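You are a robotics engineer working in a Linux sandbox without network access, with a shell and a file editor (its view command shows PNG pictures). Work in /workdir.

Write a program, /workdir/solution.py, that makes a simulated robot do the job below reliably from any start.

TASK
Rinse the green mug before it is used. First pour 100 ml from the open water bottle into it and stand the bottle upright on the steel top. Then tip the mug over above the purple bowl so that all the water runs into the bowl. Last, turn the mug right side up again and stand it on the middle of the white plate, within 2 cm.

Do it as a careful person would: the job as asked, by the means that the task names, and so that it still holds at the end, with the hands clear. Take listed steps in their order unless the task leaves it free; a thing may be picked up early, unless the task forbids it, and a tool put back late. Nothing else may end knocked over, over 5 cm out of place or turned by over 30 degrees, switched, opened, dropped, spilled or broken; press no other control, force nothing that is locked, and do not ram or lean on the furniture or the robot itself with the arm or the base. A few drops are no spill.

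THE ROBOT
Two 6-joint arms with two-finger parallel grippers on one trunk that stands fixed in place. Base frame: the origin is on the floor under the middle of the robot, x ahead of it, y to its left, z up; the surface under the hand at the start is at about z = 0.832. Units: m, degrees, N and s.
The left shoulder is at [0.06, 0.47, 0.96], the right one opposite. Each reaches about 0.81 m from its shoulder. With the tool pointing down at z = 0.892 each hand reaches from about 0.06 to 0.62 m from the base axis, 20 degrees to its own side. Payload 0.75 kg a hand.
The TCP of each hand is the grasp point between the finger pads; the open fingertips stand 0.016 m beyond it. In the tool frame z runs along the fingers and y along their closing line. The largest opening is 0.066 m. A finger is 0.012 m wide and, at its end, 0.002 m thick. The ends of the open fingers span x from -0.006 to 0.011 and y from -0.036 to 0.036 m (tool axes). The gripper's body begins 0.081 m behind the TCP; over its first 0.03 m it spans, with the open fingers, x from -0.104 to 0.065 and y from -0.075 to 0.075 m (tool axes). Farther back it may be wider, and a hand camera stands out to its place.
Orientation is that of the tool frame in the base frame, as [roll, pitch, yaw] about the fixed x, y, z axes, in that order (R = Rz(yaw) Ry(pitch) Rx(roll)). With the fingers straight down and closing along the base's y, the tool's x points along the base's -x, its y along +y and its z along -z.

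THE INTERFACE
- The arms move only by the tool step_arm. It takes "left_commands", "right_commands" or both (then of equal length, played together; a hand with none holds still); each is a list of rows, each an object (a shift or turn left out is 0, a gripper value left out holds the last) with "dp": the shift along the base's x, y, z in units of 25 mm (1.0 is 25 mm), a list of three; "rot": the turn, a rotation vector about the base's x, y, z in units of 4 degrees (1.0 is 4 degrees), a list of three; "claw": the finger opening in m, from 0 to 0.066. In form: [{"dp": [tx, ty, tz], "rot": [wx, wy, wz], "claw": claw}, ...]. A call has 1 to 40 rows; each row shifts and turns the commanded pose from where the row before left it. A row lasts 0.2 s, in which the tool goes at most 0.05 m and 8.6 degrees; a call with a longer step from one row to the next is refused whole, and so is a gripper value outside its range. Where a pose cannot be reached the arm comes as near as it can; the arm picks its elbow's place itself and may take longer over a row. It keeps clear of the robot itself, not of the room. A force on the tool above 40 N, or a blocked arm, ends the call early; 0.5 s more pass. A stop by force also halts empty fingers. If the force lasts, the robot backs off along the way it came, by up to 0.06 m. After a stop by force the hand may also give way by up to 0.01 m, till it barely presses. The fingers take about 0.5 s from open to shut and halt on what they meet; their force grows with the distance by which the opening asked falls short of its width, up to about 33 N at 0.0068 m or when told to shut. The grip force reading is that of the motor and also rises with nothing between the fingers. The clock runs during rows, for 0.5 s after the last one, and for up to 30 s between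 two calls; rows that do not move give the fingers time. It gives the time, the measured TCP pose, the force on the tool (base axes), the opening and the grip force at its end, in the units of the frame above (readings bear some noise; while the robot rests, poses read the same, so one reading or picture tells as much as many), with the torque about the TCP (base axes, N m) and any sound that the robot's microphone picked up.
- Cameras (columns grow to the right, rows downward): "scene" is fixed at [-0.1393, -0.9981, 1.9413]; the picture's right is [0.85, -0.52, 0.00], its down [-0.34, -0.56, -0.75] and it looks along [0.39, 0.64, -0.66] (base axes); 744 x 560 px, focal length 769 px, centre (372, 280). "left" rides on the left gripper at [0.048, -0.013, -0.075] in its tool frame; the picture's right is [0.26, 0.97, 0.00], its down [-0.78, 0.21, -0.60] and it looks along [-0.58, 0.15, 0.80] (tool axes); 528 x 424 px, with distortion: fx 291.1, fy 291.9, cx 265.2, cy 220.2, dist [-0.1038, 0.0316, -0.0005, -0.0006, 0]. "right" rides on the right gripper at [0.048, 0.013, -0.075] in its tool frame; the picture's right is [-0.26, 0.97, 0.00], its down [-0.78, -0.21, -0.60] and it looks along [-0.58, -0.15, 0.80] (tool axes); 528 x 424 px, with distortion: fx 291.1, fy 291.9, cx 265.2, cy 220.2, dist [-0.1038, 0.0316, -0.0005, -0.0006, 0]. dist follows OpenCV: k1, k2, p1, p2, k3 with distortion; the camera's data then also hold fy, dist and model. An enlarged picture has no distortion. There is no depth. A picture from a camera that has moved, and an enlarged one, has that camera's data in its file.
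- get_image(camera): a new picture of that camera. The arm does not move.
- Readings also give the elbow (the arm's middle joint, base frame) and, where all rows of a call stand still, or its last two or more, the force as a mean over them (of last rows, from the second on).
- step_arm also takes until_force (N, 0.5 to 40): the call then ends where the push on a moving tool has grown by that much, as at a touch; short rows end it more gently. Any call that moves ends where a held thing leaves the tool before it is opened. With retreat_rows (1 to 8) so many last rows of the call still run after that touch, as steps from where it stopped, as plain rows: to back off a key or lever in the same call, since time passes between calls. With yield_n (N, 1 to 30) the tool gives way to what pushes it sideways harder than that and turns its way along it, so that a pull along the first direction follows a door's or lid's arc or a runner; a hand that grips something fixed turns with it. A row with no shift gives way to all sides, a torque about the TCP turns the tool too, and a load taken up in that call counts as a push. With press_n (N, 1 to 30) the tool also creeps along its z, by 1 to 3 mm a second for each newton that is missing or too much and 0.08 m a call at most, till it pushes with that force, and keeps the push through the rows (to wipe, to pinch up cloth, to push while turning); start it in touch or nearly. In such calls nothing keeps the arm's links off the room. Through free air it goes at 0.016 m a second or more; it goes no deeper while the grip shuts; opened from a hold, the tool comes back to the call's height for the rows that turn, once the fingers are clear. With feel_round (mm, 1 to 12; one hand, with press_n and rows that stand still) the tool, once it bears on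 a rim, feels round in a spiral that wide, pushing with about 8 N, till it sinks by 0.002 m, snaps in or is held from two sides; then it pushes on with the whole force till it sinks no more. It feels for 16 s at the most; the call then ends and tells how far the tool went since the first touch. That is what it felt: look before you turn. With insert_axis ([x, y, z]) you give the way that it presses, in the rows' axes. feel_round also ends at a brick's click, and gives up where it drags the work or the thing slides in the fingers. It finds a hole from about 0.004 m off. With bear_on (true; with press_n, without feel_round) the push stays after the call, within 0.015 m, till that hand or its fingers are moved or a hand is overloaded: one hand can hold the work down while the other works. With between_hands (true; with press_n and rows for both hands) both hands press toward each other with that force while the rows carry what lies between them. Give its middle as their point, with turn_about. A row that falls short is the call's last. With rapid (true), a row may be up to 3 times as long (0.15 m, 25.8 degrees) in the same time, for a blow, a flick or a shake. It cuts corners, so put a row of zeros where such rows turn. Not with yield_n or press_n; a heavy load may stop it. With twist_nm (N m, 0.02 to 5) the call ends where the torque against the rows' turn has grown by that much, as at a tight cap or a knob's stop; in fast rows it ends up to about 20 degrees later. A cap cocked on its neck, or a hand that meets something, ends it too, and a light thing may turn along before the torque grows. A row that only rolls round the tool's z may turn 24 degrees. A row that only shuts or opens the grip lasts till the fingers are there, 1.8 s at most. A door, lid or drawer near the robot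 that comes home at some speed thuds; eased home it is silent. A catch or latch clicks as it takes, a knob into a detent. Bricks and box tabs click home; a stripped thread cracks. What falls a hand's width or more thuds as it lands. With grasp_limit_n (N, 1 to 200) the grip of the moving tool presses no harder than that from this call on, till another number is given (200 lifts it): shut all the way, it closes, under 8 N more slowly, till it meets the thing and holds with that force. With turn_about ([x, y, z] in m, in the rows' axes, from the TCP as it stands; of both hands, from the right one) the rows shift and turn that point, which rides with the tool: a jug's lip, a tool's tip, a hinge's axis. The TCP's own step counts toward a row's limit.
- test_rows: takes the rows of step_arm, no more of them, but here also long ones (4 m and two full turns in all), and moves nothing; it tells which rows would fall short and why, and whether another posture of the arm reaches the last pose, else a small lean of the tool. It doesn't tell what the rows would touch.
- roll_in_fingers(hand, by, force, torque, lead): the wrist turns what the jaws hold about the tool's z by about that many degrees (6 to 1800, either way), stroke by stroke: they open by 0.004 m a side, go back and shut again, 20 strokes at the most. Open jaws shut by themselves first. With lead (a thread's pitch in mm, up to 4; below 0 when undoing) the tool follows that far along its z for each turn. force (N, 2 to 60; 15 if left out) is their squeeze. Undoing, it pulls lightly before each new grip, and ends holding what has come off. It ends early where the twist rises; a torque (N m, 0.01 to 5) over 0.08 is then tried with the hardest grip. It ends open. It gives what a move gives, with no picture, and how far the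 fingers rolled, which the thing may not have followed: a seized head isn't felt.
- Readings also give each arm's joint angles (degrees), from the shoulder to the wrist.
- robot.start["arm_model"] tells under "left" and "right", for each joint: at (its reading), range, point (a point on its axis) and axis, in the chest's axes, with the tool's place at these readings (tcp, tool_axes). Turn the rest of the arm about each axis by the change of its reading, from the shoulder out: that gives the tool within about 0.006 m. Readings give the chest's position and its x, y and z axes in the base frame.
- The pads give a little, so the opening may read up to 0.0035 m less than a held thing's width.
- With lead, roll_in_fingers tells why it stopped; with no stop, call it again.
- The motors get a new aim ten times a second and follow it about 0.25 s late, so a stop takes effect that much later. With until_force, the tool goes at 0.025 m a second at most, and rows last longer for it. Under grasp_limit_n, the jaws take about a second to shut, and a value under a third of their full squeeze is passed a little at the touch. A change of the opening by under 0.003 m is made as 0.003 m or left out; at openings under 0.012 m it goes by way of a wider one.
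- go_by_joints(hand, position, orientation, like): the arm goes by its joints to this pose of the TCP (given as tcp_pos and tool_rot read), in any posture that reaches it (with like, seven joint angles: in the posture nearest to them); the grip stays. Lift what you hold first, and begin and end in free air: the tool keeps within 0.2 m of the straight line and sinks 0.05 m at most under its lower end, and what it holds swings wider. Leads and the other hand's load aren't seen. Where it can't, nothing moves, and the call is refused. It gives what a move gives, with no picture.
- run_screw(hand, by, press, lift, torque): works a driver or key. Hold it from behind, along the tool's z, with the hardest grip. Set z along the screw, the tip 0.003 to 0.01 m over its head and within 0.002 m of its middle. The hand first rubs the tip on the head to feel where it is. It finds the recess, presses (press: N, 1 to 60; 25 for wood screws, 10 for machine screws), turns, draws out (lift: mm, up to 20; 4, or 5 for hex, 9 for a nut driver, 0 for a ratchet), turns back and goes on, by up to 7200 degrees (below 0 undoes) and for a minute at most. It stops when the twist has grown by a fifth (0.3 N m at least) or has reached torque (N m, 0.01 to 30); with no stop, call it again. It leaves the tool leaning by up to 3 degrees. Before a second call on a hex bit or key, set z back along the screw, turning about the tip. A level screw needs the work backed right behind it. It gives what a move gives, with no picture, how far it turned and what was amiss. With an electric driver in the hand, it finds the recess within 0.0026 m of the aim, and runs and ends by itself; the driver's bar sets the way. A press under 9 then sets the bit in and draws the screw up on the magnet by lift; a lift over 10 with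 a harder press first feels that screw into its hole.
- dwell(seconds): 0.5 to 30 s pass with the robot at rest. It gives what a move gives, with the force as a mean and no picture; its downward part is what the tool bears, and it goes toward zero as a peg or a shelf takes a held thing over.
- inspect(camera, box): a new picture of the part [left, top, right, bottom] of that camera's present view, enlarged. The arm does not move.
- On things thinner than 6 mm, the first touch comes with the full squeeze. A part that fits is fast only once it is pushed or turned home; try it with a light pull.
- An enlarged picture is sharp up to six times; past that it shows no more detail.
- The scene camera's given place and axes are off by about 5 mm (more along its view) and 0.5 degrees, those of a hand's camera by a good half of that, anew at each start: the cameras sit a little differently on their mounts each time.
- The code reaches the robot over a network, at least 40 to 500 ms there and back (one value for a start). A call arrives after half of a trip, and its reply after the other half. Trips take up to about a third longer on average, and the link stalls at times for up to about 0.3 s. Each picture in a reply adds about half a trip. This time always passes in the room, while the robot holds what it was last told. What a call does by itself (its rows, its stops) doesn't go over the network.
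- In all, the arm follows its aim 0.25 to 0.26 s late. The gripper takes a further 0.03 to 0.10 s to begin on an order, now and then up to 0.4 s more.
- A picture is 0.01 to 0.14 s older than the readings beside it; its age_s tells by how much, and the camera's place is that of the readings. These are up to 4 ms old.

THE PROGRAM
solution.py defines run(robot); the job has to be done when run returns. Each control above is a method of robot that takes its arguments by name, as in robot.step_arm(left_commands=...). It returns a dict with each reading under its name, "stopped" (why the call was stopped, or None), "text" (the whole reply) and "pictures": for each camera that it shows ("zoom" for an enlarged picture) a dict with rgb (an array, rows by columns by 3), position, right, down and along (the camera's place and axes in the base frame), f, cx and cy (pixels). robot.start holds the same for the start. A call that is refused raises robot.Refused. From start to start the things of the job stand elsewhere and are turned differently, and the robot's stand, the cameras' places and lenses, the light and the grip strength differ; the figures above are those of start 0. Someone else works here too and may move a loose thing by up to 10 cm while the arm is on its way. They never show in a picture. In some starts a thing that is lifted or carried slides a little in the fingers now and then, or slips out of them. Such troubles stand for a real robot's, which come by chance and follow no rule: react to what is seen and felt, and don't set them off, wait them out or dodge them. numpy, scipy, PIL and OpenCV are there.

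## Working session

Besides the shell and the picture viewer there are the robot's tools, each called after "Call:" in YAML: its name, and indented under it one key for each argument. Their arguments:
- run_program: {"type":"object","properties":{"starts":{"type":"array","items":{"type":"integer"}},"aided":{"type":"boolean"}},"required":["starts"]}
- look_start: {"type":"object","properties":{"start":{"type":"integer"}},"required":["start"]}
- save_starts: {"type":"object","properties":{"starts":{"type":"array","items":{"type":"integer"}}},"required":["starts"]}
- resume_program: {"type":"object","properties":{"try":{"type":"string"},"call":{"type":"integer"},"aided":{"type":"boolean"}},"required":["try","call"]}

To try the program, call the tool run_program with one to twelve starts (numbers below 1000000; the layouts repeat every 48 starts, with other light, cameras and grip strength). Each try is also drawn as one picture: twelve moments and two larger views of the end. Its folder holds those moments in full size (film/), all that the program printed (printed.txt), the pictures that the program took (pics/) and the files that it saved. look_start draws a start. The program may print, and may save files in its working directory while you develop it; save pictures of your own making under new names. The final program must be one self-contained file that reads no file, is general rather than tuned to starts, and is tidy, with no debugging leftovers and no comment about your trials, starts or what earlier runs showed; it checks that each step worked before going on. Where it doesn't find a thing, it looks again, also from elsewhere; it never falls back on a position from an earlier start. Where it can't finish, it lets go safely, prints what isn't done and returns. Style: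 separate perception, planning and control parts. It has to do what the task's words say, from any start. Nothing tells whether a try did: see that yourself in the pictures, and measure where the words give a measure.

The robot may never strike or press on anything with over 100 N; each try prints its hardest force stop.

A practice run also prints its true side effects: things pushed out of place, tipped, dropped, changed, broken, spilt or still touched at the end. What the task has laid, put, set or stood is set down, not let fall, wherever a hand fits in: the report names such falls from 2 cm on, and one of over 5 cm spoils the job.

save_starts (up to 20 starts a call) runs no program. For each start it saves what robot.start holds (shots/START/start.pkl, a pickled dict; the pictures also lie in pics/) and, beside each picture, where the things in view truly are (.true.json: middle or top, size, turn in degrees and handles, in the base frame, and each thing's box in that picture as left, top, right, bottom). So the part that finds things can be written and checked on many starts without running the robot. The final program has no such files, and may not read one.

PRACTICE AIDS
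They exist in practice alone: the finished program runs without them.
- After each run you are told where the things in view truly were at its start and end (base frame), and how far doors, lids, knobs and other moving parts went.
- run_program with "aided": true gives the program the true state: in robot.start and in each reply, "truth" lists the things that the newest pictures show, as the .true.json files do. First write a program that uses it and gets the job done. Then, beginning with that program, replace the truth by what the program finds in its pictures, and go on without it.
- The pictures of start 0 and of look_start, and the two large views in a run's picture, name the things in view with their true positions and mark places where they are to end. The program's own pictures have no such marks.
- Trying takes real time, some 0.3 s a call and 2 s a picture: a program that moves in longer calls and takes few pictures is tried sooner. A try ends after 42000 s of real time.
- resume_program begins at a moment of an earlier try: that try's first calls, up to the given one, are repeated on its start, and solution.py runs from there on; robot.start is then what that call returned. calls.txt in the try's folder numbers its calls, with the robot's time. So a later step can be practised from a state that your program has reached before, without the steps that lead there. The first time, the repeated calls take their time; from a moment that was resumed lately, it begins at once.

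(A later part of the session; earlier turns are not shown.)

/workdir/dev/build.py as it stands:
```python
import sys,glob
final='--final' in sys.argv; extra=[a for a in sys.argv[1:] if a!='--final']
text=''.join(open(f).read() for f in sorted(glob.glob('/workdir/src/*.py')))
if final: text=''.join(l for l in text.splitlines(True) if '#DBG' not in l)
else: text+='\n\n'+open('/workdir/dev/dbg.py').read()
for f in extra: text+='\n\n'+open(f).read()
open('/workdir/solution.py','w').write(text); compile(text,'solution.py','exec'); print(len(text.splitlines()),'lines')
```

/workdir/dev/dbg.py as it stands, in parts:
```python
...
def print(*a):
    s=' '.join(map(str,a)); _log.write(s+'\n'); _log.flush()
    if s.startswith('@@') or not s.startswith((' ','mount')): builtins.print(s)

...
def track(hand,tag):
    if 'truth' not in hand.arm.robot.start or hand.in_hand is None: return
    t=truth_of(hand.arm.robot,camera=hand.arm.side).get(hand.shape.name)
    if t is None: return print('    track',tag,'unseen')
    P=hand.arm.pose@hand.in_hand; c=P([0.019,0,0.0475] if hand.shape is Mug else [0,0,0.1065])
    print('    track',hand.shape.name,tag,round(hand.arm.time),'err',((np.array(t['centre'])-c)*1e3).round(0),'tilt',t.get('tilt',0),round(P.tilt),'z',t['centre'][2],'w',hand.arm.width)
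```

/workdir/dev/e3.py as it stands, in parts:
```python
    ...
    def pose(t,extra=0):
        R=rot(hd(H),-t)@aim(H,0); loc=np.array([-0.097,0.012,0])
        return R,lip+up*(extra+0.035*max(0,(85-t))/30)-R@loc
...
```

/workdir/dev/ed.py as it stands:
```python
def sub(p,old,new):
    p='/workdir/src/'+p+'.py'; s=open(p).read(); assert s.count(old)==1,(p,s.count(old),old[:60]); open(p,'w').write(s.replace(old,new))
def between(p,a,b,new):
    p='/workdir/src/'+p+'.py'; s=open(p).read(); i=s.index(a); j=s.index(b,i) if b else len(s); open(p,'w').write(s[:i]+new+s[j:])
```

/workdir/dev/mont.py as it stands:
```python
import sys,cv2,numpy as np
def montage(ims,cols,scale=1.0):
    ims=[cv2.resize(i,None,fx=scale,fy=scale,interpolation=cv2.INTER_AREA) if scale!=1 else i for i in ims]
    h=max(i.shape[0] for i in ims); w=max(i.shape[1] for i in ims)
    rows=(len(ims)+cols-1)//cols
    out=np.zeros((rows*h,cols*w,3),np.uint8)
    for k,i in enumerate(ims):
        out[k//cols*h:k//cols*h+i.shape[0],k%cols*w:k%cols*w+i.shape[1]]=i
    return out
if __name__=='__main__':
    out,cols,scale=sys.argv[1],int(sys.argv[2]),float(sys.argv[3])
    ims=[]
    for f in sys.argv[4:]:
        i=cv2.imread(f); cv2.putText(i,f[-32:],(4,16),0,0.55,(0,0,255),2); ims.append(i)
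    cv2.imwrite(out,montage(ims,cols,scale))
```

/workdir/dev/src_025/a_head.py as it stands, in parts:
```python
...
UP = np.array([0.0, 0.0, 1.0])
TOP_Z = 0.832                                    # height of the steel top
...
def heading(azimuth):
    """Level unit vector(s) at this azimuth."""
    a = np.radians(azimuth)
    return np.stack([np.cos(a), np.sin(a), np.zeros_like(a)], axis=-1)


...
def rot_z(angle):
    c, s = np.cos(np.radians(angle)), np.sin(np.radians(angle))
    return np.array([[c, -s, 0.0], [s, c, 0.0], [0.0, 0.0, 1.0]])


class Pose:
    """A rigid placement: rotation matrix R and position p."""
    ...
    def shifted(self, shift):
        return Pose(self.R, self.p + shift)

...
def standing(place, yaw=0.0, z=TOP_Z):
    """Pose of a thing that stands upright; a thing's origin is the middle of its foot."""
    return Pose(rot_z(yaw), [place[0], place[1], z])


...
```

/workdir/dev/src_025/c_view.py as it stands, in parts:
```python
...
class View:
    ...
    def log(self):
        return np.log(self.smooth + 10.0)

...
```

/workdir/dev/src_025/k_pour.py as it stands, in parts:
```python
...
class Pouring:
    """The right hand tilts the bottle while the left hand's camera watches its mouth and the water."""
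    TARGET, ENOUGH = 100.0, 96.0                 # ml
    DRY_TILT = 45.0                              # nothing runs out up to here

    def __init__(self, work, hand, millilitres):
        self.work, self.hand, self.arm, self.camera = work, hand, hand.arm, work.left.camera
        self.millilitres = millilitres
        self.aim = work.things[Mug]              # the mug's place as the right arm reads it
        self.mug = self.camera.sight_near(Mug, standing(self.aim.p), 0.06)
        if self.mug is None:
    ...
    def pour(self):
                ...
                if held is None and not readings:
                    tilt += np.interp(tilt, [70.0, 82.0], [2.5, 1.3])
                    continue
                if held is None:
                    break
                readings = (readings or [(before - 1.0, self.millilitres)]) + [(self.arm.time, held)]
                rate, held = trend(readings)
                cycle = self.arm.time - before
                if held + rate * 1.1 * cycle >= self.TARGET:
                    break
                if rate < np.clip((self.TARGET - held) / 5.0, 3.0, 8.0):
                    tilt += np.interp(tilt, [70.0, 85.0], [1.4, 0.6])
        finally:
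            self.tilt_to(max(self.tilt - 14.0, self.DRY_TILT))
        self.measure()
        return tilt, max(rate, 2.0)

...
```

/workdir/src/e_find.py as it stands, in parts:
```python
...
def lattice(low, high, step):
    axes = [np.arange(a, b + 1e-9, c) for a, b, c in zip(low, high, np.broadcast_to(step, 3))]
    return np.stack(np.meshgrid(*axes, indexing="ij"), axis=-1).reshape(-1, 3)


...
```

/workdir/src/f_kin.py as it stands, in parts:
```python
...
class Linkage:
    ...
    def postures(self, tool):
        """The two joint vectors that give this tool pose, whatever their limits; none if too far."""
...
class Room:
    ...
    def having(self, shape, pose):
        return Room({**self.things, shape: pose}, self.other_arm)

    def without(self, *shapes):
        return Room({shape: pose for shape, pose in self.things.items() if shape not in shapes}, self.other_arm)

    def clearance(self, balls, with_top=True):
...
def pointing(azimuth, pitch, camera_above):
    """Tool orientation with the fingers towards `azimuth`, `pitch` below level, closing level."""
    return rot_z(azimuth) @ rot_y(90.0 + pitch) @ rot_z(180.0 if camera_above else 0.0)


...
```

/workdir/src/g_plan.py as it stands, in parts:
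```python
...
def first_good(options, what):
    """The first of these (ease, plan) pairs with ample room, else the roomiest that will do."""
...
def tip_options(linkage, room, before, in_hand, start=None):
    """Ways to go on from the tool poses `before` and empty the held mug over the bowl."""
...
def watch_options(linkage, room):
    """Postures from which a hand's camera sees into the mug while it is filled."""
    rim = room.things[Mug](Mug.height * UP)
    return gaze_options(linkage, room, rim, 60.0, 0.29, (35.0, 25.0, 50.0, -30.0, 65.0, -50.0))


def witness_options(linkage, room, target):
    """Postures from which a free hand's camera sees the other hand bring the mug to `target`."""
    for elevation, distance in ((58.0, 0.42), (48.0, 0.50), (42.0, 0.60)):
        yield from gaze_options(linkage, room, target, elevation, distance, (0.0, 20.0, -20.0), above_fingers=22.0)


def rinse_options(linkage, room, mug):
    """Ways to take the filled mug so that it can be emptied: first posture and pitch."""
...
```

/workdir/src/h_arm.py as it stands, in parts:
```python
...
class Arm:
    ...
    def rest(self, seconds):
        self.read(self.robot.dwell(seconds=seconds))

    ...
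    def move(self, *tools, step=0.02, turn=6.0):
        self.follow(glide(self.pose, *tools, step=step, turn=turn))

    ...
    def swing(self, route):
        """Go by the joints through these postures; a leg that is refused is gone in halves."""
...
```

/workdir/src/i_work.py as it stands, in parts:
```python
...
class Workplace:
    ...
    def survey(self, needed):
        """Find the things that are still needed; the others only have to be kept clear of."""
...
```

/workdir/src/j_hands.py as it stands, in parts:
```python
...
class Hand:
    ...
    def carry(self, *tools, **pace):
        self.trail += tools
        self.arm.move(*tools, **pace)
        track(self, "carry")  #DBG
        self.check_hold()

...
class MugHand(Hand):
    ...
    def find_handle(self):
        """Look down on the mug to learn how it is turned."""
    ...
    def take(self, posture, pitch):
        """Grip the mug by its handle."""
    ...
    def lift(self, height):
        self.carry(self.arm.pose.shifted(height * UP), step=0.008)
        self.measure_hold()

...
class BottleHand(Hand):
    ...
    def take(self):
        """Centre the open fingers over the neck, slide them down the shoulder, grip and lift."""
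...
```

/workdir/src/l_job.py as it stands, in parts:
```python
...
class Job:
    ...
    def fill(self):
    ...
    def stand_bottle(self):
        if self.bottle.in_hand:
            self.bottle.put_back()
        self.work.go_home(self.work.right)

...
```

```bash
cd /workdir && python3 dev/mont.py /tmp/m4.png 3 1.0 runs/027_start9/pics/098_left.png runs/027_start10/pics/228_right.png runs/027_start8/pics/188_right.png && echo ok
```

```text
ok
```

View /tmp/m4.png

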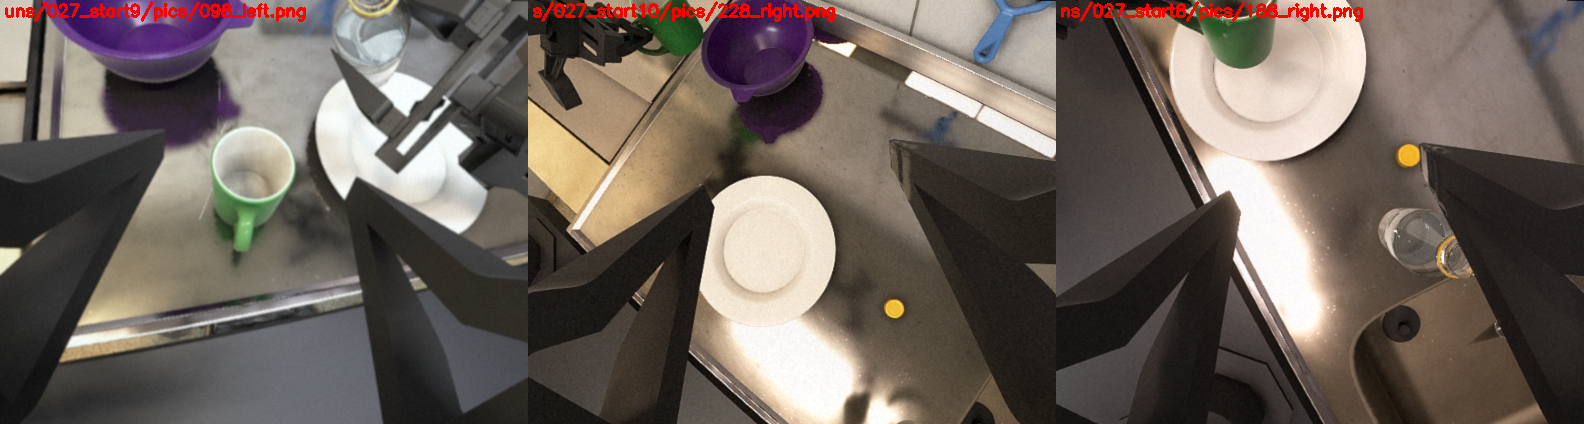

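```bash
cd /workdir && cat > dev/pours.sh <<'EOF'
for d in "$@"; do echo -n "$(basename $d): "; grep -h "^  pour\|measured" $d/log.txt | awk '/measured/{printf " =>%s", $3; next} $4!="None"{printf " %.1f|%s|%.0f", $2-t0,$3,$4; next} {t0=$2}'; echo; done
EOF
bash dev/pours.sh runs/027_start{6,8,10} runs/025_start{7,8}
```

```text
027_start6:  1.0|85.1|16 2.0|85.1|15 3.0|85.7|18 4.2|86.3|18 5.2|86.9|34 6.2|87.5|40 7.2|88.1|39 8.2|88.7|60 9.2|89.3|74 10.3|89.3|79 11.3|89.3|95 =>94.0 =>97.1
027_start8:  1.5|77.9|46 2.8|77.9|50 4.2|77.9|51 5.5|78.8|57 6.8|79.8|76 8.1|79.8|85 =>90.1 =>97.5
027_start10:  1.4|85.1|28 2.8|85.1|35 4.1|85.1|45 5.6|85.7|46 6.9|86.3|50 8.3|86.9|57 9.6|87.5|74 11.1|87.5|83 12.4|87.5|86 13.8|87.5|90 15.1|88.1|90 16.5|88.7|100 =>109.5
025_start7:  1.0|87.7|19 2.0|87.7|22 3.2|88.3|35 4.4|88.9|36 5.4|89.5|48 6.5|90.1|54 7.5|90.7|68 8.5|90.7|77 9.5|90.7|84 10.6|90.7|90 11.6|90.7|91 12.6|90.7|97 =>97.5
025_start8:  1.3|77.9|33 2.7|77.9|39 4.0|77.9|60 5.3|77.9|63 6.6|77.9|74 8.0|77.9|71 9.3|78.8|82 10.6|79.8|92 =>98.3
```

```bash
cd /workdir && python3 - <<'EOF'
import sys; sys.path.insert(0,'dev')
from ed import *
sub('g_plan','(0.0, 20.0, -20.0), above_fingers=22.0)','(0.0, 20.0, -20.0))')
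sub('g_plan','(35.0, 25.0, 50.0, -30.0, 65.0, -50.0))','(35.0, 25.0, 50.0, -30.0, 65.0, -50.0), above_fingers=-15.0)')
sub('k_pour','''    TARGET, ENOUGH = 100.0, 96.0                 # ml''','''    TARGET, ENOUGH, FIRST_POUR = 100.0, 97.0, 90.0                # ml''')
sub('k_pour','cycle >= self.TARGET:','cycle >= self.FIRST_POUR:')
EOF
cat > dev/p5.py <<'EOF'
def run(robot):
    job=Job(robot); w=job.work; h=job.mug
    w.survey((Bottle,Mug,Bowl,Plate)); h.find_handle(); job.fill(); job.stand_bottle()
    h.take(*first_good(rinse_options(h.linkage,h.room(),w.things[Mug]),'take')); h.lift(0.14)
    room=h.room().without(Mug); P=lattice([.36,-.1,TOP_Z],[.72,.40,TOP_Z],.02)
    for p in sorted(P,key=lambda p:-room.clearance(np.array([[*p,0.]]),with_top=False))[:60:3]:
        try: _,way,tipping=first_good(tip_options(h.linkage,room.having(Bowl,standing(p)),[h.arm.pose],h.in_hand,h.arm.joints),'dump')
        except Trouble: continue
        print('@@ dump at',p); h.carry(*way); h.carry(*tipping[1:5],turn=5.0); h.carry(*tipping[5:],turn=2.5); h.arm.rest(4.0); break
EOF
python3 dev/build.py dev/p5.py
```

```text
1880 lines
```

Call:
run_program:
  starts: [9,11,12,13,14,15]
  aided: true

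```text
start 9: the program crashed; ended at 45 s after 39 calls; force stops 0; side effects: mug tipped; mug is still touched; picture: runs/028_start9/film.png
truly, at the start (base frame, m): sparkling water bottle middle [0.335, -0.413, 0.938], turned 90.0 degrees; mug middle [0.33, 0.098, 0.879], turned -90.0 degrees; steel draining top top [0.54, -0.06, 0.832], turned -90.0 degrees; purple mixing bowl middle [0.567, 0.199, 0.879], turned -112.0 degrees; dinner plate middle [0.37, -0.113, 0.844], turned -90.0 degrees; lid middle [0.48, -0.3, 0.838], turned -90.0 degrees
truly, at the end (base frame, m): sparkling water bottle middle [0.335, -0.413, 0.938], turned 90.0 degrees; mug middle [0.272, 0.135, 0.92], turned 170.0 degrees; steel draining top top [0.54, -0.06, 0.832], turned -90.0 degrees; purple mixing bowl middle [0.567, 0.199, 0.879], turned -112.0 degrees; dinner plate middle [0.37, -0.113, 0.844], turned -90.0 degrees; lid middle [0.48, -0.3, 0.838], turned -90.0 degrees
Traceback (most recent call last):
  File "solution.py", line 1874, in run
    w.survey((Bottle,Mug,Bowl,Plate)); h.find_handle(); job.fill(); job.stand_bottle()
                                                        ~~~~~~~~^^
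  File "solution.py", line 1809, in fill
    self.mug.move_to(first_good(filling_place_options(*linkages, work.room(left)), "a place for filling the mug"))
    ~~~~~~~~~~~~~~~~^^^^^^^^^^^^^^^^^^^^^^^^^^^^^^^^^^^^^^^^^^^^^^^^^^^^^^^^^^^^^^^^^^^^^^^^^^^^^^^^^^^^^^^^^^^^^^
  File "solution.py", line 1518, in move_to
    self.measure_hold()
    ~~~~~~~~~~~~~~~~~^^
  File "solution.py", line 1496, in measure_hold
    raise Lost("the mug does not show in the fingers")
<run_path>.Lost: the mug does not show in the fingers

start 11: the program crashed; ended at 114 s after 88 calls; force stops 1, the hardest at 40 N; side effects: water tipped; water is still touched; picture: runs/028_start11/film.png
truly, at the start (base frame, m): sparkling water bottle middle [0.299, -0.211, 0.938], turned 12.0 degrees; mug middle [0.244, 0.313, 0.88], turned -90.0 degrees; steel draining top top [0.54, -0.01, 0.832], turned -90.0 degrees; purple mixing bowl middle [0.695, 0.158, 0.879], turned -54.0 degrees; dinner plate middle [0.358, 0.058, 0.844], turned 164.0 degrees; lid middle [0.48, -0.25, 0.838], turned -90.0 degrees
truly, at the end (base frame, m): sparkling water bottle middle [0.349, 0.188, 0.983], turned 69.0 degrees; mug middle [0.223, 0.255, 0.885], turned 165.0 degrees; steel draining top top [0.54, -0.01, 0.832], turned -90.0 degrees; purple mixing bowl middle [0.695, 0.158, 0.879], turned -54.0 degrees; dinner plate middle [0.414, 0.091, 0.844], turned 164.0 degrees; wok middle [0.343, 0.187, 0.583], turned 162.0 degrees
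Traceback (most recent call last):
  File "solution.py", line 1874, in run
    w.survey((Bottle,Mug,Bowl,Plate)); h.find_handle(); job.fill(); job.stand_bottle()
                                                        ~~~~~~~~^^
  File "solution.py", line 1815, in fill
    pouring.run()
    ~~~~~~~~~~~^^
  File "solution.py", line 1645, in run
    self.lead_up()
    ~~~~~~~~~~~~^^
  File "solution.py", line 1683, in lead_up
    self.arm.settle(self.tool_at(self.tilt), within=0.004)
    ~~~~~~~~~~~~~~~^^^^^^^^^^^^^^^^^^^^^^^^^^^^^^^^^^^^^^^
  File "solution.py", line 1154, in settle
    self.move(tool, step=0.01)
    ~~~~~~~~~^^^^^^^^^^^^^^^^^
  File "solution.py", line 1138, in move
    self.follow(glide(self.pose, *tools, step=step, turn=turn))
    ~~~~~~~~~~~^^^^^^^^^^^^^^^^^^^^^^^^^^^^^^^^^^^^^^^^^^^^^^^^
  File "solution.py", line 1135, in follow
    raise Blocked(f"the {self.side} arm was stopped: {self.stopped}")
<run_path>.Blocked: the right arm was stopped: stopped in row 2 (right hand): the force on the tool passed its limit at 40 N (the readings are from after the stop); the commanded pose is now the measured one

start 12: the program crashed; ended at 208 s after 195 calls; force stops 1, the hardest at 40 N; side effects: mug is still touched; picture: runs/028_start12/film.png
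truly, at the start (base frame, m): sparkling water bottle middle [0.288, -0.21, 0.938], turned 21.0 degrees; mug middle [0.343, 0.417, 0.879], turned -90.0 degrees; steel draining top top [0.54, 0.09, 0.832], turned -90.0 degrees; purple mixing bowl middle [0.736, 0.342, 0.879], turned 66.0 degrees; dinner plate middle [0.37, 0.133, 0.844], turned -90.0 degrees; tap spout middle [0.733, -0.569, 1.132], turned to 0.0 degrees (shut 0.0, open -50.0)
truly, at the end (base frame, m): sparkling water bottle middle [0.279, -0.212, 0.938], turned 44.0 degrees; mug middle [0.558, 0.012, 0.979], turned 179.0 degrees; purple mixing bowl middle [0.736, 0.342, 0.879], turned 66.0 degrees; dinner plate middle [0.37, 0.133, 0.844], turned -90.0 degrees; lid middle [0.48, -0.15, 0.838], turned -90.0 degrees; blue peeler middle [0.877, -0.048, 0.995], turned -90.0 degrees; tap spout middle [0.733, -0.569, 1.132], turned to 0.0 degrees (shut 0.0, open -50.0)
truly, parts that move: tap spout turns from 0 (shut) to -50 (open) degrees: 0 at the start, 0 to 0 on the way, 0 at the end
@@ measured 93.2 0.143 30.3
@@ measured 96.1 0.144 31.09
@@ measured 101.8 0.142 32.62
@@ dump at [ 0.66  -0.04   0.832]
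Traceback (most recent call last):
  File "solution.py", line 1880, in run
    print('@@ dump at',p); h.carry(*way); h.carry(*tipping[1:5],turn=5.0); h.carry(*tipping[5:],turn=2.5); h.arm.rest(4.0); break
                           ~~~~~~~^^^^^^
  File "solution.py", line 1419, in carry
    self.arm.move(*tools, **pace)
    ~~~~~~~~~~~~~^^^^^^^^^^^^^^^^
  File "solution.py", line 1138, in move
    self.follow(glide(self.pose, *tools, step=step, turn=turn))
    ~~~~~~~~~~~^^^^^^^^^^^^^^^^^^^^^^^^^^^^^^^^^^^^^^^^^^^^^^^^
  File "solution.py", line 1135, in follow
    raise Blocked(f"the {self.side} arm was stopped: {self.stopped}")
<run_path>.Blocked: the left arm was stopped: stopped in row 3 (left hand): the force on the tool passed its limit at 40 N (the readings are from after the stop); the commanded pose is now the measured one

start 13: the program ran to its end; ended at 194 s after 150 calls; force stops 0; side effects: mug tipped; spilled 90 ml or g; mug is still touched; something was spilt; picture: runs/028_start13/film.png
truly, at the start (base frame, m): sparkling water bottle middle [0.27, -0.176, 0.938], turned 103.0 degrees; mug middle [0.258, 0.254, 0.879], turned -90.0 degrees; steel draining top top [0.54, 0.09, 0.832], turned -90.0 degrees; purple mixing bowl middle [0.771, 0.364, 0.879], turned 118.0 degrees; dinner plate middle [0.392, 0.033, 0.844], turned -91.0 degrees; tap spout middle [0.733, -0.569, 1.132], turned to 0.0 degrees (shut 0.0, open -50.0)
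truly, at the end (base frame, m): sparkling water bottle middle [0.277, -0.174, 0.938], turned 109.0 degrees; mug middle [0.424, 0.382, 1.129], turned 159.0 degrees; steel draining top top [0.54, 0.09, 0.832], turned -90.0 degrees; purple mixing bowl middle [0.771, 0.364, 0.879], turned 118.0 degrees; dinner plate middle [0.392, 0.033, 0.844], turned -91.0 degrees; tap spout middle [0.733, -0.569, 1.132], turned to 0.0 degrees (shut 0.0, open -50.0)
truly, parts that move: tap spout turns from 0 (shut) to -50 (open) degrees: 0 at the start, 0 to 0 on the way, 0 at the end
@@ measured 87.4 0.166 28.76
@@ measured 95.3 0.169 30.86
@@ measured 97.4 0.175 31.42
@@ dump at [0.44  0.38  0.832]

start 14: the program ran to its end; ended at 167 s after 159 calls; force stops 0; side effects: mug tipped; spilled 87 ml or g; mug is still touched; something was spilt; picture: runs/028_start14/film.png
truly, at the start (base frame, m): sparkling water bottle middle [0.32, -0.253, 0.938], turned 71.0 degrees; mug middle [0.257, 0.195, 0.879], turned -90.0 degrees; steel draining top top [0.54, -0.01, 0.832], turned -90.0 degrees; purple mixing bowl middle [0.736, 0.156, 0.879], turned 22.0 degrees; dinner plate middle [0.413, -0.035, 0.844], turned -179.0 degrees; lid middle [0.48, -0.25, 0.838], turned -90.0 degrees
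truly, at the end (base frame, m): sparkling water bottle middle [0.312, -0.246, 0.938], turned 95.0 degrees; mug middle [0.464, 0.398, 1.134], turned 163.0 degrees; steel draining top top [0.54, -0.01, 0.832], turned -90.0 degrees; purple mixing bowl middle [0.736, 0.156, 0.879], turned 22.0 degrees; dinner plate middle [0.413, -0.035, 0.844], turned -179.0 degrees; lid middle [0.48, -0.25, 0.838], turned -90.0 degrees
@@ measured 93.1 0.157 30.28
@@ measured 97.7 0.162 31.52
@@ dump at [0.48  0.4   0.832]

start 15: the program ran to its end; ended at 177 s after 158 calls; force stops 0; side effects: mug tipped; spilled 92 ml or g; mug is still touched; something was spilt; picture: runs/028_start15/film.png
truly, at the start (base frame, m): sparkling water bottle middle [0.3, -0.323, 0.938], turned 135.0 degrees; mug middle [0.298, 0.231, 0.879], turned -90.0 degrees; steel draining top top [0.54, -0.01, 0.832], turned -90.0 degrees; purple mixing bowl middle [0.692, 0.181, 0.879], turned 26.0 degrees; dinner plate middle [0.37, 0.004, 0.844], turned -90.0 degrees; lid middle [0.48, -0.25, 0.838], turned -90.0 degrees
truly, at the end (base frame, m): sparkling water bottle middle [0.304, -0.323, 0.938], turned 139.0 degrees; mug middle [0.444, 0.381, 1.131], turned 163.0 degrees; steel draining top top [0.54, -0.01, 0.832], turned -90.0 degrees; purple mixing bowl middle [0.692, 0.181, 0.879], turned 26.0 degrees; dinner plate middle [0.37, 0.004, 0.844], turned -90.0 degrees; lid middle [0.48, -0.25, 0.838], turned -90.0 degrees
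@@ measured 90.1 0.168 29.47
@@ measured 95.4 0.16 30.91
@@ measured 100.2 0.162 32.19
@@ dump at [0.46  0.38  0.832]
```

```bash
cd /workdir && for s in 9 11; do echo == $s; grep -v "settled\|handle score\|mount\|  end \|sight left mug\|aside" runs/028_start$s/log.txt | cut -c1-150 | sed 's/ \[[0-9. ]*\]$//' | tail -n +5; done; tail -5 runs/028_start12/log.txt | cut -c1-150
```

```text
== 9
  sight scene plate 0 0.86 0.81 fit [ 0.3684 -0.123   0.8208] 0.7 0.89 1.0
  sight scene bowl 0 0.95 1.0 fit [0.574  0.1873 0.8283] 0.4 1.0 0.9
    plan look at the mug 4.1
  handle [0.3297 0.1188 0.8399] -88.0 [-0.4  2.2 -0. ] 0.79
    plan a place for filling the mug 0.98
    plan move the mug 1.2
  handle [0.3272 0.1223 0.839 ] -86.6 [0.9 2.7 0. ] 0.82
  stage 0 off [ 3.1718 22.6867 12.8266] 3.1
  handle [0.3307 0.1167 0.8373] -87.4 [-2.7  0.6 -0. ] 0.8
  stage 1 off [-3.0329  5.1644 -0.3549] 4.4
  handle [0.3275 0.114  0.8364] -87.1 [-2.5  0.6 -0. ] 0.62
  stage 2 off [-0.5594 -3.3543 -1.9009] 0.3
  handle [0.3283 0.1144 0.8365] -88.3 [-2.5  0.5 -0. ] 0.52
  stage 3 off [ 0.1201  0.1027 -1.3465] 1.4
  gripped 0.0115
    track mug grip 35 err [-0.  0. -6.] tilt 0 3 z 0.88 w 0.0115
    track mug carry 38 err [ -1. -18. -36.] tilt 38 2 z 0.906 w 0.0118
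  held [0.08, 0.31, 0.06, 0.73, 0.07, 0.07, 0.54, 0.07, 0.74, 0.09] 0.74 [  1.2 -35.2  -0.3] [-9.2 -1.  -7.5]
    track mug carry 44 err [-41.   6. -31.] tilt 58 2 z 0.92 w 0.0118
  held [0.29, 0.37, 0.37, 0.35, 0.21, 0.23, 0.32, 0.26, 0.38, 0.37] 0.37 [-0.4 13.1  0. ] [ 5.   1.1 -1.4]
== 11
    plan look at the mug 2.86
  handle [0.2477 0.3397 0.837 ] -86.4 [-0.6  1.6 -0. ] 0.85
    plan a place for filling the mug 1.05
    plan move the mug 1.21
  handle [0.2435 0.3436 0.8406] -86.1 [3.8 2.2 0.1] 0.91
  stage 0 off [16.17   -9.8573  7.7144] 3.6
  handle [0.2481 0.3419 0.8397] -85.5 [ 3.8 -1.  -0. ] 0.93
  stage 1 off [-4.6955 -1.0714 -0.4183] 2.7
  handle [0.245  0.3415 0.8401] -86.0 [ 3.7 -0.7 -0. ] 0.94
  stage 2 off [-2.778  -1.7459  1.5038] 0.7
  handle [0.2449 0.3411 0.8394] -86.5 [ 3.6 -0.3 -0. ] 0.81
  stage 3 off [ 0.1707 -0.0756  0.4629] 0.5
  gripped 0.0085
    track mug grip 28 err [-1. -3. -5.] tilt 1 4 z 0.88 w 0.0085
    track mug carry 31 err [-2. -2. -3.] tilt 1 4 z 0.936 w 0.0085
  held [0.86, 0.88, 0.83, 0.79, 0.37, 0.85, 0.85, 0.86, 0.84, 0.31] 0.88 [0.2 1.9 1. ] [-6.2  0.8  0.4]
    track mug carry 37 err [-11.  -9.  -1.] tilt 1 4 z 0.947 w 0.0085
  held [0.95, 0.93, 0.95, 0.92, 0.54, 0.93, 0.92, 0.96, 0.91, 0.43] 0.96 [ 0.2 -2.5 -0.4]
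    track mug hover 40 err [-9. -9. -2.] tilt 1 4 z 0.926 w 0.0085
    touch left 42 34/5.7 30/6.7 26/4.9 22/4.9 18/5.8 14/5.7 10/5.7 5/5.9 2/8.9 2/15.1 end [ 1.6 -0.5  2.3]
    track mug down 52 err [-9. -9. -2.] tilt 2 4 z 0.886 w 0.0085
    plan watch the mug 1.86
  sight scene mug 0 0.87 0.74 fit [0.2399 0.2351 0.8542] 6.4 0.98 1.9
  sight scene plate 0 0.97 1.0 fit [0.4083 0.095  0.8338] 0.6 1.0 0.8
  sight scene bowl 0 0.95 1.0 fit [0.6824 0.1591 0.8388] 0.6 1.0 0.8
    plan take the bottle 1.05
  stage 0 off [ 12.1307 -32.3962  -5.1314] 0.7
  stage 1 off [-1.7965  4.4966  2.3123] 0.9
  stage 2 off [0.2368 3.884  0.7476] 0.5
  stage 2 off [-0.5409 -0.8401 -0.0153] 0.2
  gripped 0.0595
    track bottle grip 86 err [-4. 19.  7.] tilt 0 0 z 0.939 w 0.0595
    track bottle carry 90 err [-3. 18.  6.] tilt 3 1 z 0.99 w 0.0583
    plan pour 1.05
    track bottle carry 98 err [-18.  13.   2.] tilt 3 1 z 1.02 w 0.0583
    track bottle carry 103 err [-19.  14.   3.] tilt 45 44 z 0.998 w 0.0585
  sight left bottle 0 0.63 1.0 fit [0.3415 0.1612 0.9165] 40.3 0.87 1.8
  aim 45.0 [-54.4833  19.2603  -6.258 ]
  sight left bottle 0 0.62 0.98 fit [0.3979 0.1455 0.9076] 41.7 0.89 2.5
  aim 45.0
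    track mug grip 201 err [-5. -2. -9.] tilt 0 6 z 0.88 w 0.0096
    track mug carry 206 err [-3. -3. -7.] tilt 3 8 z 0.99 w 0.0093
  held [0.79, 0.76, 0.82, 0.76, 0.84, 0.78, 0.76, 0.79, 0.65, 0.43] 0.84 [-0.3  0.6  0.1] [-1.8 -0.5 -0.4]
    plan dump 0.32
@@ dump at [ 0.66  -0.04   0.832]
```

```bash
cd /workdir && tail -7 runs/028_start11/log.txt | cut -c1-150; tail -8 runs/028_start11/calls.txt | tr '\n' ';'; tail -4 runs/028_start12/calls.txt | tr '\n' ';'; python3 dev/mont.py /tmp/m5.png 3 0.9 $(ls runs/028_start11/film/11*.png) $(ls runs/028_start11/pics/*left.png | tail -1) $(ls runs/028_start12/film/11*.png) && echo ok
```

```text
    track bottle carry 103 err [-19.  14.   3.] tilt 45 44 z 0.998 w 0.0585
    settled right [ 0.3 -0.7  0.1] 0.7 0 lead [ 0.2 -0.8 -1.4 -0.4  0.6 -0.8]
  sight left bottle 0 0.63 1.0 fit [0.3415 0.1612 0.9165] 40.3 0.87 1.8
  aim 45.0 [-54.4833  19.2603  -6.258 ]
    settled right [  0.1   0.1 -15.8] 1.5 3 lead [-0.1 -6.1 -1.  -0.7  0.3 -0.3]
  sight left bottle 0 0.62 0.98 fit [0.3979 0.1455 0.9076] 41.7 0.89 2.5
  aim 45.0 [0.8109 3.6687 4.7081]
81 104.7 s inspect;82 107.1 s step_arm;83 108.2 s step_arm;84 109.7 s step_arm;85 111.0 s step_arm;86 111.4 s get_image;87 112.1 s inspect;88 113.7 s step_arm;192 205.6 s step_arm;193 205.8 s get_image;194 206.2 s inspect;195 207.8 s step_arm;ok
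```

View /tmp/m5.png

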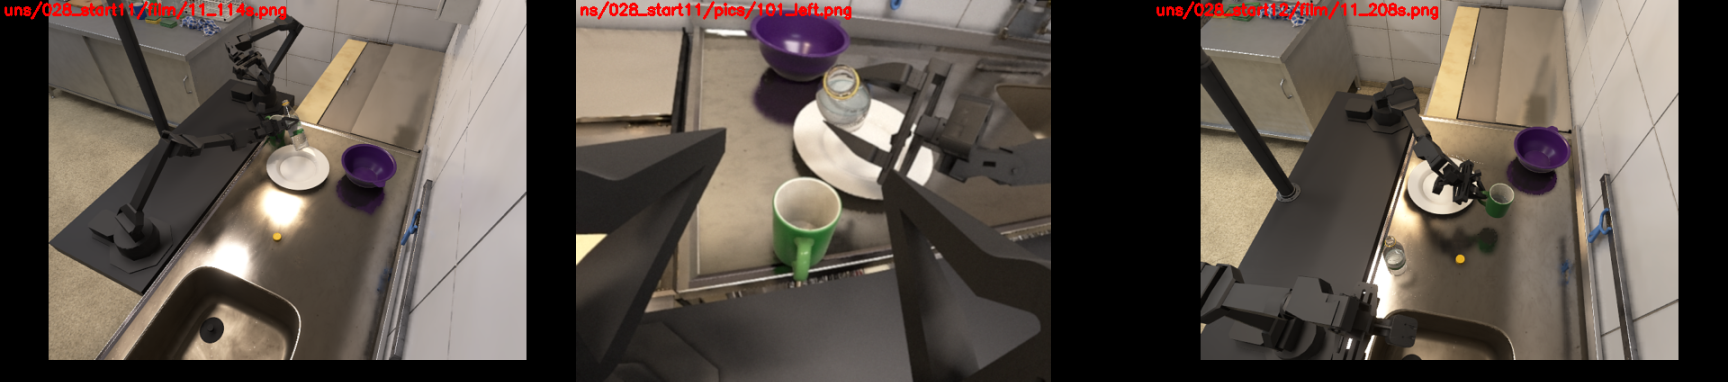

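```bash
cd /workdir && cat > dev/p6.py <<'EOF'
def run(robot):
    print('@@',robot.start['text'][:900].replace('\n',' | '))
    for k,dz in enumerate([.6]*5+[-.6]*4+[.3]*5):
        r=robot.step_arm(right_commands=[{'dp':[0,0,dz/2]}]*2)
        print('@@',dz,r['right_tcp_pos'],r['right_ft_force'],r['right_joint angles'][1:6],r['stopped'] and r['stopped'][:60])
        if k==2: print('@@',r['text'][:300].replace('\n',' | '))
EOF
python3 dev/build.py dev/p6.py
```

```text
1877 lines
```

Call:
resume_program:
  try: "028_start11"
  call: 82

```text
start 11: the program ran to its end; ended at 126 s after 14 calls; force stops 0; side effects: water tipped; water is still touched; picture: runs/029_start11/film.png
truly, at the start (base frame, m): sparkling water bottle middle [0.299, -0.211, 0.938], turned 12.0 degrees; mug middle [0.244, 0.313, 0.88], turned -90.0 degrees; steel draining top top [0.54, -0.01, 0.832], turned -90.0 degrees; purple mixing bowl middle [0.695, 0.158, 0.879], turned -54.0 degrees; dinner plate middle [0.358, 0.058, 0.844], turned 164.0 degrees; lid middle [0.48, -0.25, 0.838], turned -90.0 degrees
truly, at the end (base frame, m): sparkling water bottle middle [0.351, 0.197, 0.933], turned 69.0 degrees; mug middle [0.223, 0.255, 0.885], turned 165.0 degrees; steel draining top top [0.54, -0.01, 0.832], turned -90.0 degrees; purple mixing bowl middle [0.695, 0.158, 0.879], turned -54.0 degrees; dinner plate middle [0.414, 0.091, 0.844], turned 164.0 degrees
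@@ time_s: 107.1 | left_tcp_pos: [0.1564, 0.3032, 1.1035] | left_tool_rot: [-176.5, -70.8, -18.7] | left_ft_force: [-2.3, -11.2, 1.4] | left_ft_torque: [0.0, 0.23, -0.3] | left_width: 0.066 | left_grip_force: 0.0 | left_joint angles: [126.0, -40.2, 0.0, 141.4, -66.2, 105.6, -73.1] | left_elbow: [0.147, 0.5899, 1.228] | right_tcp_pos: [0.3582, 0.1849, 1.0039] | right_tool_rot: [-90.8, 44.4, -38.3] | right_ft_force: [3.9, 14.8, -6.4] | right_ft_torque: [0.33, -0.02, -0.28] | right_width: 0.0585 | right_grip_force: 7.4 | right_joint angles: [70.5, 45.0, 0.0, 69.5, -140.7, 29.7, 99.1] | right_elbow: [0.145, -0.23, 1.1301] | right joints allow a turn about the tool's z of: [70.0, -270.0] | chest position: [-0.0001, 0.0, 0.9599] | chest axes: [[1.0, 0.0, -0.0001], [0.0, 1.0, 0.0], [0.0001, 0.0, 1.0]]
@@ 0.6 [0.3578, 0.1848, 0.9977] [-0.9, 1.1, -14.2] [45.0, 0.0, 69.5, -138.6, 28.2] None
@@ 0.6 [0.3579, 0.186, 0.9961] [1.9, 6.5, -17.8] [45.0, 0.0, 68.9, -136.4, 26.8] None
@@ 0.6 [0.3591, 0.1884, 1.0] [4.7, 14.5, -22.1] [44.9, 0.0, 67.5, -133.0, 25.1] None
@@ time_s: 111.1 | left_tcp_pos: [0.1564, 0.3033, 1.1035] | left_tool_rot: [-176.5, -70.8, -18.7] | left_ft_force: [-3.2, -11.8, 1.9] | left_ft_torque: [0.05, 0.21, -0.33] | left_width: 0.066 | left_grip_force: 0.0 | left_joint angles: [126.0, -40.2, 0.0, 141.4, -66.2, 105.6, -73.1] | left_elbow: [0.147, 0.5899, 1.228
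@@ 0.6 [0.3601, 0.1901, 1.0023] [7.4, 21.3, -27.5] [44.9, 0.0, 66.4, -129.6, 23.7] None
@@ 0.6 [0.3616, 0.1931, 1.0109] [9.8, 25.7, -27.9] [44.9, 0.0, 64.4, -124.7, 22.3] None
@@ -0.6 [0.3604, 0.1934, 1.0004] [2.4, 3.8, 3.1] [45.7, 0.0, 65.1, -128.1, 23.1] None
@@ -0.6 [0.3603, 0.1927, 0.9857] [2.0, 4.3, 2.6] [46.8, 0.0, 66.0, -131.6, 24.4] None
@@ -0.6 [0.3604, 0.1927, 0.9703] [2.3, 4.3, 3.0] [48.2, 0.0, 66.5, -134.3, 25.6] None
@@ -0.6 [0.3606, 0.1929, 0.9555] [1.8, 3.7, 2.5] [49.7, 0.0, 66.5, -136.5, 26.7] None
@@ 0.3 [0.361, 0.1924, 0.9542] [2.8, 7.6, -3.8] [49.7, 0.0, 66.6, -136.0, 26.6] None
@@ 0.3 [0.3607, 0.1922, 0.9512] [1.9, 4.3, -5.5] [49.7, 0.0, 66.6, -134.8, 26.0] None
@@ 0.3 [0.3606, 0.1918, 0.9478] [1.4, 5.5, -9.7] [49.7, 0.0, 66.6, -133.3, 25.3] None
@@ 0.3 [0.3603, 0.1913, 0.9447] [-0.2, 0.2, -12.9] [49.7, 0.0, 66.6, -131.8, 24.6] None
@@ 0.3 [0.36, 0.191, 0.9421] [-0.4, 3.0, -16.2] [49.7, 0.0, 66.6, -130.4, 24.0] None
```

```bash
cd /workdir && cat > dev/p6.py <<'EOF'
def sweep(arm,az,z,rs,above,tag,pitch=0.):
    out=[]
    for r in rs:
        T=Pose(pointing(az,pitch,above),arm.linkage.shoulder*[1,1,0]+r*heading(az)+z*UP)
        T=Pose(rot_z(20*arm.linkage.sign*-1)@T.R,T.p)
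        try:
            if r==rs[0] and tag!='bottle':
                q=max(arm.linkage.postures(T),key=arm.linkage.slack); arm.swing([q])
            arm.move(T); q=arm.joints[1]; U=arm.pose.shifted(.07*UP); want=arm.linkage.track(arm.joints,[U])[0][1]-q
            arm.move(U,step=.01); out.append('%.2f:%.1f/%.1f F%.0f'%(r,arm.joints[1]-q,want,arm.force[2]))
        except Exception as e: out.append('%.2f:%s'%(r,str(e)[:30])); break
    print('@@',arm.side,tag,*out)
def run(robot):
    job=Job(robot); w=job.work
    w.survey((Bottle,Mug,Bowl,Plate)); w.things[Mug]=standing([.33,.16]); w.things[Bowl]=standing([.75,.45])
    job.bottle.take(); w.right.move(w.right.pose.shifted(.08*UP))
    sweep(w.right,45.,1.09,(.55,.6,.63,.66,.69,.72,.75),False,'bottle')
    sweep(w.left,0.,1.09,(.55,.65,.7,.73,.76),True,'empty')
EOF
python3 dev/build.py dev/p6.py
```

```text
1889 lines
```

Call:
run_program:
  starts: [11,8,12,13]
  aided: true

```text
start 11: the program ran to its end; ended at 92 s after 53 calls; force stops 0; side effects: water is still touched; picture: runs/030_start11/film.png
truly, at the start (base frame, m): sparkling water bottle middle [0.299, -0.211, 0.938], turned 12.0 degrees; mug middle [0.244, 0.313, 0.88], turned -90.0 degrees; steel draining top top [0.54, -0.01, 0.832], turned -90.0 degrees; purple mixing bowl middle [0.695, 0.158, 0.879], turned -54.0 degrees; dinner plate middle [0.358, 0.058, 0.844], turned 164.0 degrees; lid middle [0.48, -0.25, 0.838], turned -90.0 degrees
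truly, at the end (base frame, m): sparkling water bottle middle [0.581, 0.072, 1.16], turned 44.0 degrees; mug middle [0.244, 0.313, 0.88], turned -90.0 degrees; steel draining top top [0.54, -0.01, 0.832], turned -90.0 degrees; purple mixing bowl middle [0.695, 0.158, 0.879], turned -54.0 degrees; dinner plate middle [0.358, 0.058, 0.844], turned 164.0 degrees; blue peeler middle [0.877, -0.148, 0.995], turned -90.0 degrees
@@ right bottle 0.55:-4.2/-5.4 F-14 0.60:-2.8/-4.4 F-14 0.63:-2.0/-3.9 F-14 0.66:-1.5/-3.2 F-13 0.69:-0.2/-2.4 F-13 0.72:0.1/-0.8 F-9 0.75:4.1/3.4 F-1
@@ left empty 0.55:-4.6/-5.5 F-8 0.65:-1.9/-3.6 F-8 0.70:-0.2/-2.1 F-8 0.73:0.8/-0.2 F-4 0.76:'NoneType' object is not subsc

start 8: the program crashed; ended at 26 s after 24 calls; force stops 0; side effects: water is still touched; picture: runs/030_start8/film.png
truly, at the start (base frame, m): sparkling water bottle middle [0.421, -0.334, 0.938], turned 98.0 degrees; mug middle [0.287, 0.18, 0.879], turned -90.0 degrees; steel draining top top [0.54, -0.01, 0.832], turned -90.0 degrees; purple mixing bowl middle [0.724, 0.272, 0.879], turned -99.0 degrees; dinner plate middle [0.364, -0.049, 0.844], turned 7.0 degrees; lid middle [0.48, -0.25, 0.838], turned -90.0 degrees
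truly, at the end (base frame, m): sparkling water bottle middle [0.428, -0.341, 0.939], turned 100.0 degrees; mug middle [0.287, 0.18, 0.879], turned -90.0 degrees; steel draining top top [0.54, -0.01, 0.832], turned -90.0 degrees; purple mixing bowl middle [0.724, 0.272, 0.879], turned -99.0 degrees; dinner plate middle [0.364, -0.049, 0.844], turned 7.0 degrees; lid middle [0.48, -0.25, 0.838], turned -90.0 degrees
Traceback (most recent call last):
  File "solution.py", line 1887, in run
    job.bottle.take(); w.right.move(w.right.pose.shifted(.08*UP))
    ~~~~~~~~~~~~~~~^^
  File "solution.py", line 1609, in take
    self.carry(self.arm.pose.shifted(BOTTLE_LIFT * UP), step=0.008)
    ~~~~~~~~~~^^^^^^^^^^^^^^^^^^^^^^^^^^^^^^^^^^^^^^^^^^^^^^^^^^^^^
  File "solution.py", line 1419, in carry
    self.arm.move(*tools, **pace)
    ~~~~~~~~~~~~~^^^^^^^^^^^^^^^^
  File "solution.py", line 1138, in move
    self.follow(glide(self.pose, *tools, step=step, turn=turn))
    ~~~~~~~~~~~^^^^^^^^^^^^^^^^^^^^^^^^^^^^^^^^^^^^^^^^^^^^^^^^
  File "solution.py", line 1135, in follow
    raise Blocked(f"the {self.side} arm was stopped: {self.stopped}")
<run_path>.Blocked: the right arm was stopped: stopped in row 8 (right hand): the held thing left the tool; the commanded pose is now the measured one

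start 12: the program ran to its end; ended at 81 s after 50 calls; force stops 0; side effects: water is still touched; picture: runs/030_start12/film.png
truly, at the start (base frame, m): sparkling water bottle middle [0.288, -0.21, 0.938], turned 21.0 degrees; mug middle [0.343, 0.417, 0.879], turned -90.0 degrees; steel draining top top [0.54, 0.09, 0.832], turned -90.0 degrees; purple mixing bowl middle [0.736, 0.342, 0.879], turned 66.0 degrees; dinner plate middle [0.37, 0.133, 0.844], turned -90.0 degrees; tap spout middle [0.733, -0.569, 1.132], turned to 0.0 degrees (shut 0.0, open -50.0)
truly, at the end (base frame, m): sparkling water bottle middle [0.597, 0.047, 1.149], turned 59.0 degrees; mug middle [0.343, 0.417, 0.879], turned -90.0 degrees; steel draining top top [0.54, 0.09, 0.832], turned -90.0 degrees; purple mixing bowl middle [0.736, 0.342, 0.879], turned 66.0 degrees; dinner plate middle [0.37, 0.133, 0.844], turned -90.0 degrees; blue peeler middle [0.877, -0.048, 0.995], turned -90.0 degrees; lid middle [0.48, -0.15, 0.838], turned -90.0 degrees
truly, parts that move: tap spout turns from 0 (shut) to -50 (open) degrees: 0 at the start, 0 to 0 on the way, 0 at the end
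@@ right bottle 0.55:-4.3/-5.4 F-14 0.60:-2.6/-4.4 F-13 0.63:-2.1/-3.9 F-13 0.66:-0.8/-3.2 F-12 0.69:-0.3/-2.3 F-12 0.72:0.2/-1.0 F-8 0.75:3.2/3.1 F-2
@@ left empty 0.55:-4.4/-5.6 F-10 0.65:-2.2/-3.5 F-8 0.70:0.1/-2.0 F-6 0.73:1.0/-0.3 F-5 0.76:'NoneType' object is not subsc

start 13: the program ran to its end; ended at 84 s after 51 calls; force stops 0; side effects: water is still touched; picture: runs/030_start13/film.png
truly, at the start (base frame, m): sparkling water bottle middle [0.27, -0.176, 0.938], turned 103.0 degrees; mug middle [0.258, 0.254, 0.879], turned -90.0 degrees; steel draining top top [0.54, 0.09, 0.832], turned -90.0 degrees; purple mixing bowl middle [0.771, 0.364, 0.879], turned 118.0 degrees; dinner plate middle [0.392, 0.033, 0.844], turned -91.0 degrees; tap spout middle [0.733, -0.569, 1.132], turned to 0.0 degrees (shut 0.0, open -50.0)
truly, at the end (base frame, m): sparkling water bottle middle [0.58, 0.064, 1.161], turned 131.0 degrees; mug middle [0.258, 0.254, 0.879], turned -90.0 degrees; steel draining top top [0.54, 0.09, 0.832], turned -90.0 degrees; purple mixing bowl middle [0.771, 0.364, 0.879], turned 118.0 degrees; dinner plate middle [0.392, 0.033, 0.844], turned -91.0 degrees; blue peeler middle [0.877, -0.048, 0.995], turned -90.0 degrees; lid middle [0.48, -0.15, 0.838], turned -90.0 degrees
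truly, parts that move: tap spout turns from 0 (shut) to -50 (open) degrees: 0 at the start, 0 to 0 on the way, 0 at the end
@@ right bottle 0.55:-4.1/-5.5 F-13 0.60:-3.1/-4.4 F-12 0.63:-2.4/-3.9 F-12 0.66:-1.5/-3.2 F-12 0.69:-1.1/-2.4 F-12 0.72:0.1/-1.0 F-6 0.75:3.9/3.2 F-3
@@ left empty 0.55:-5.0/-5.6 F-8 0.65:-2.5/-3.6 F-8 0.70:-0.1/-2.1 F-7 0.73:0.6/-0.2 F-2 0.76:'NoneType' object is not subsc
```

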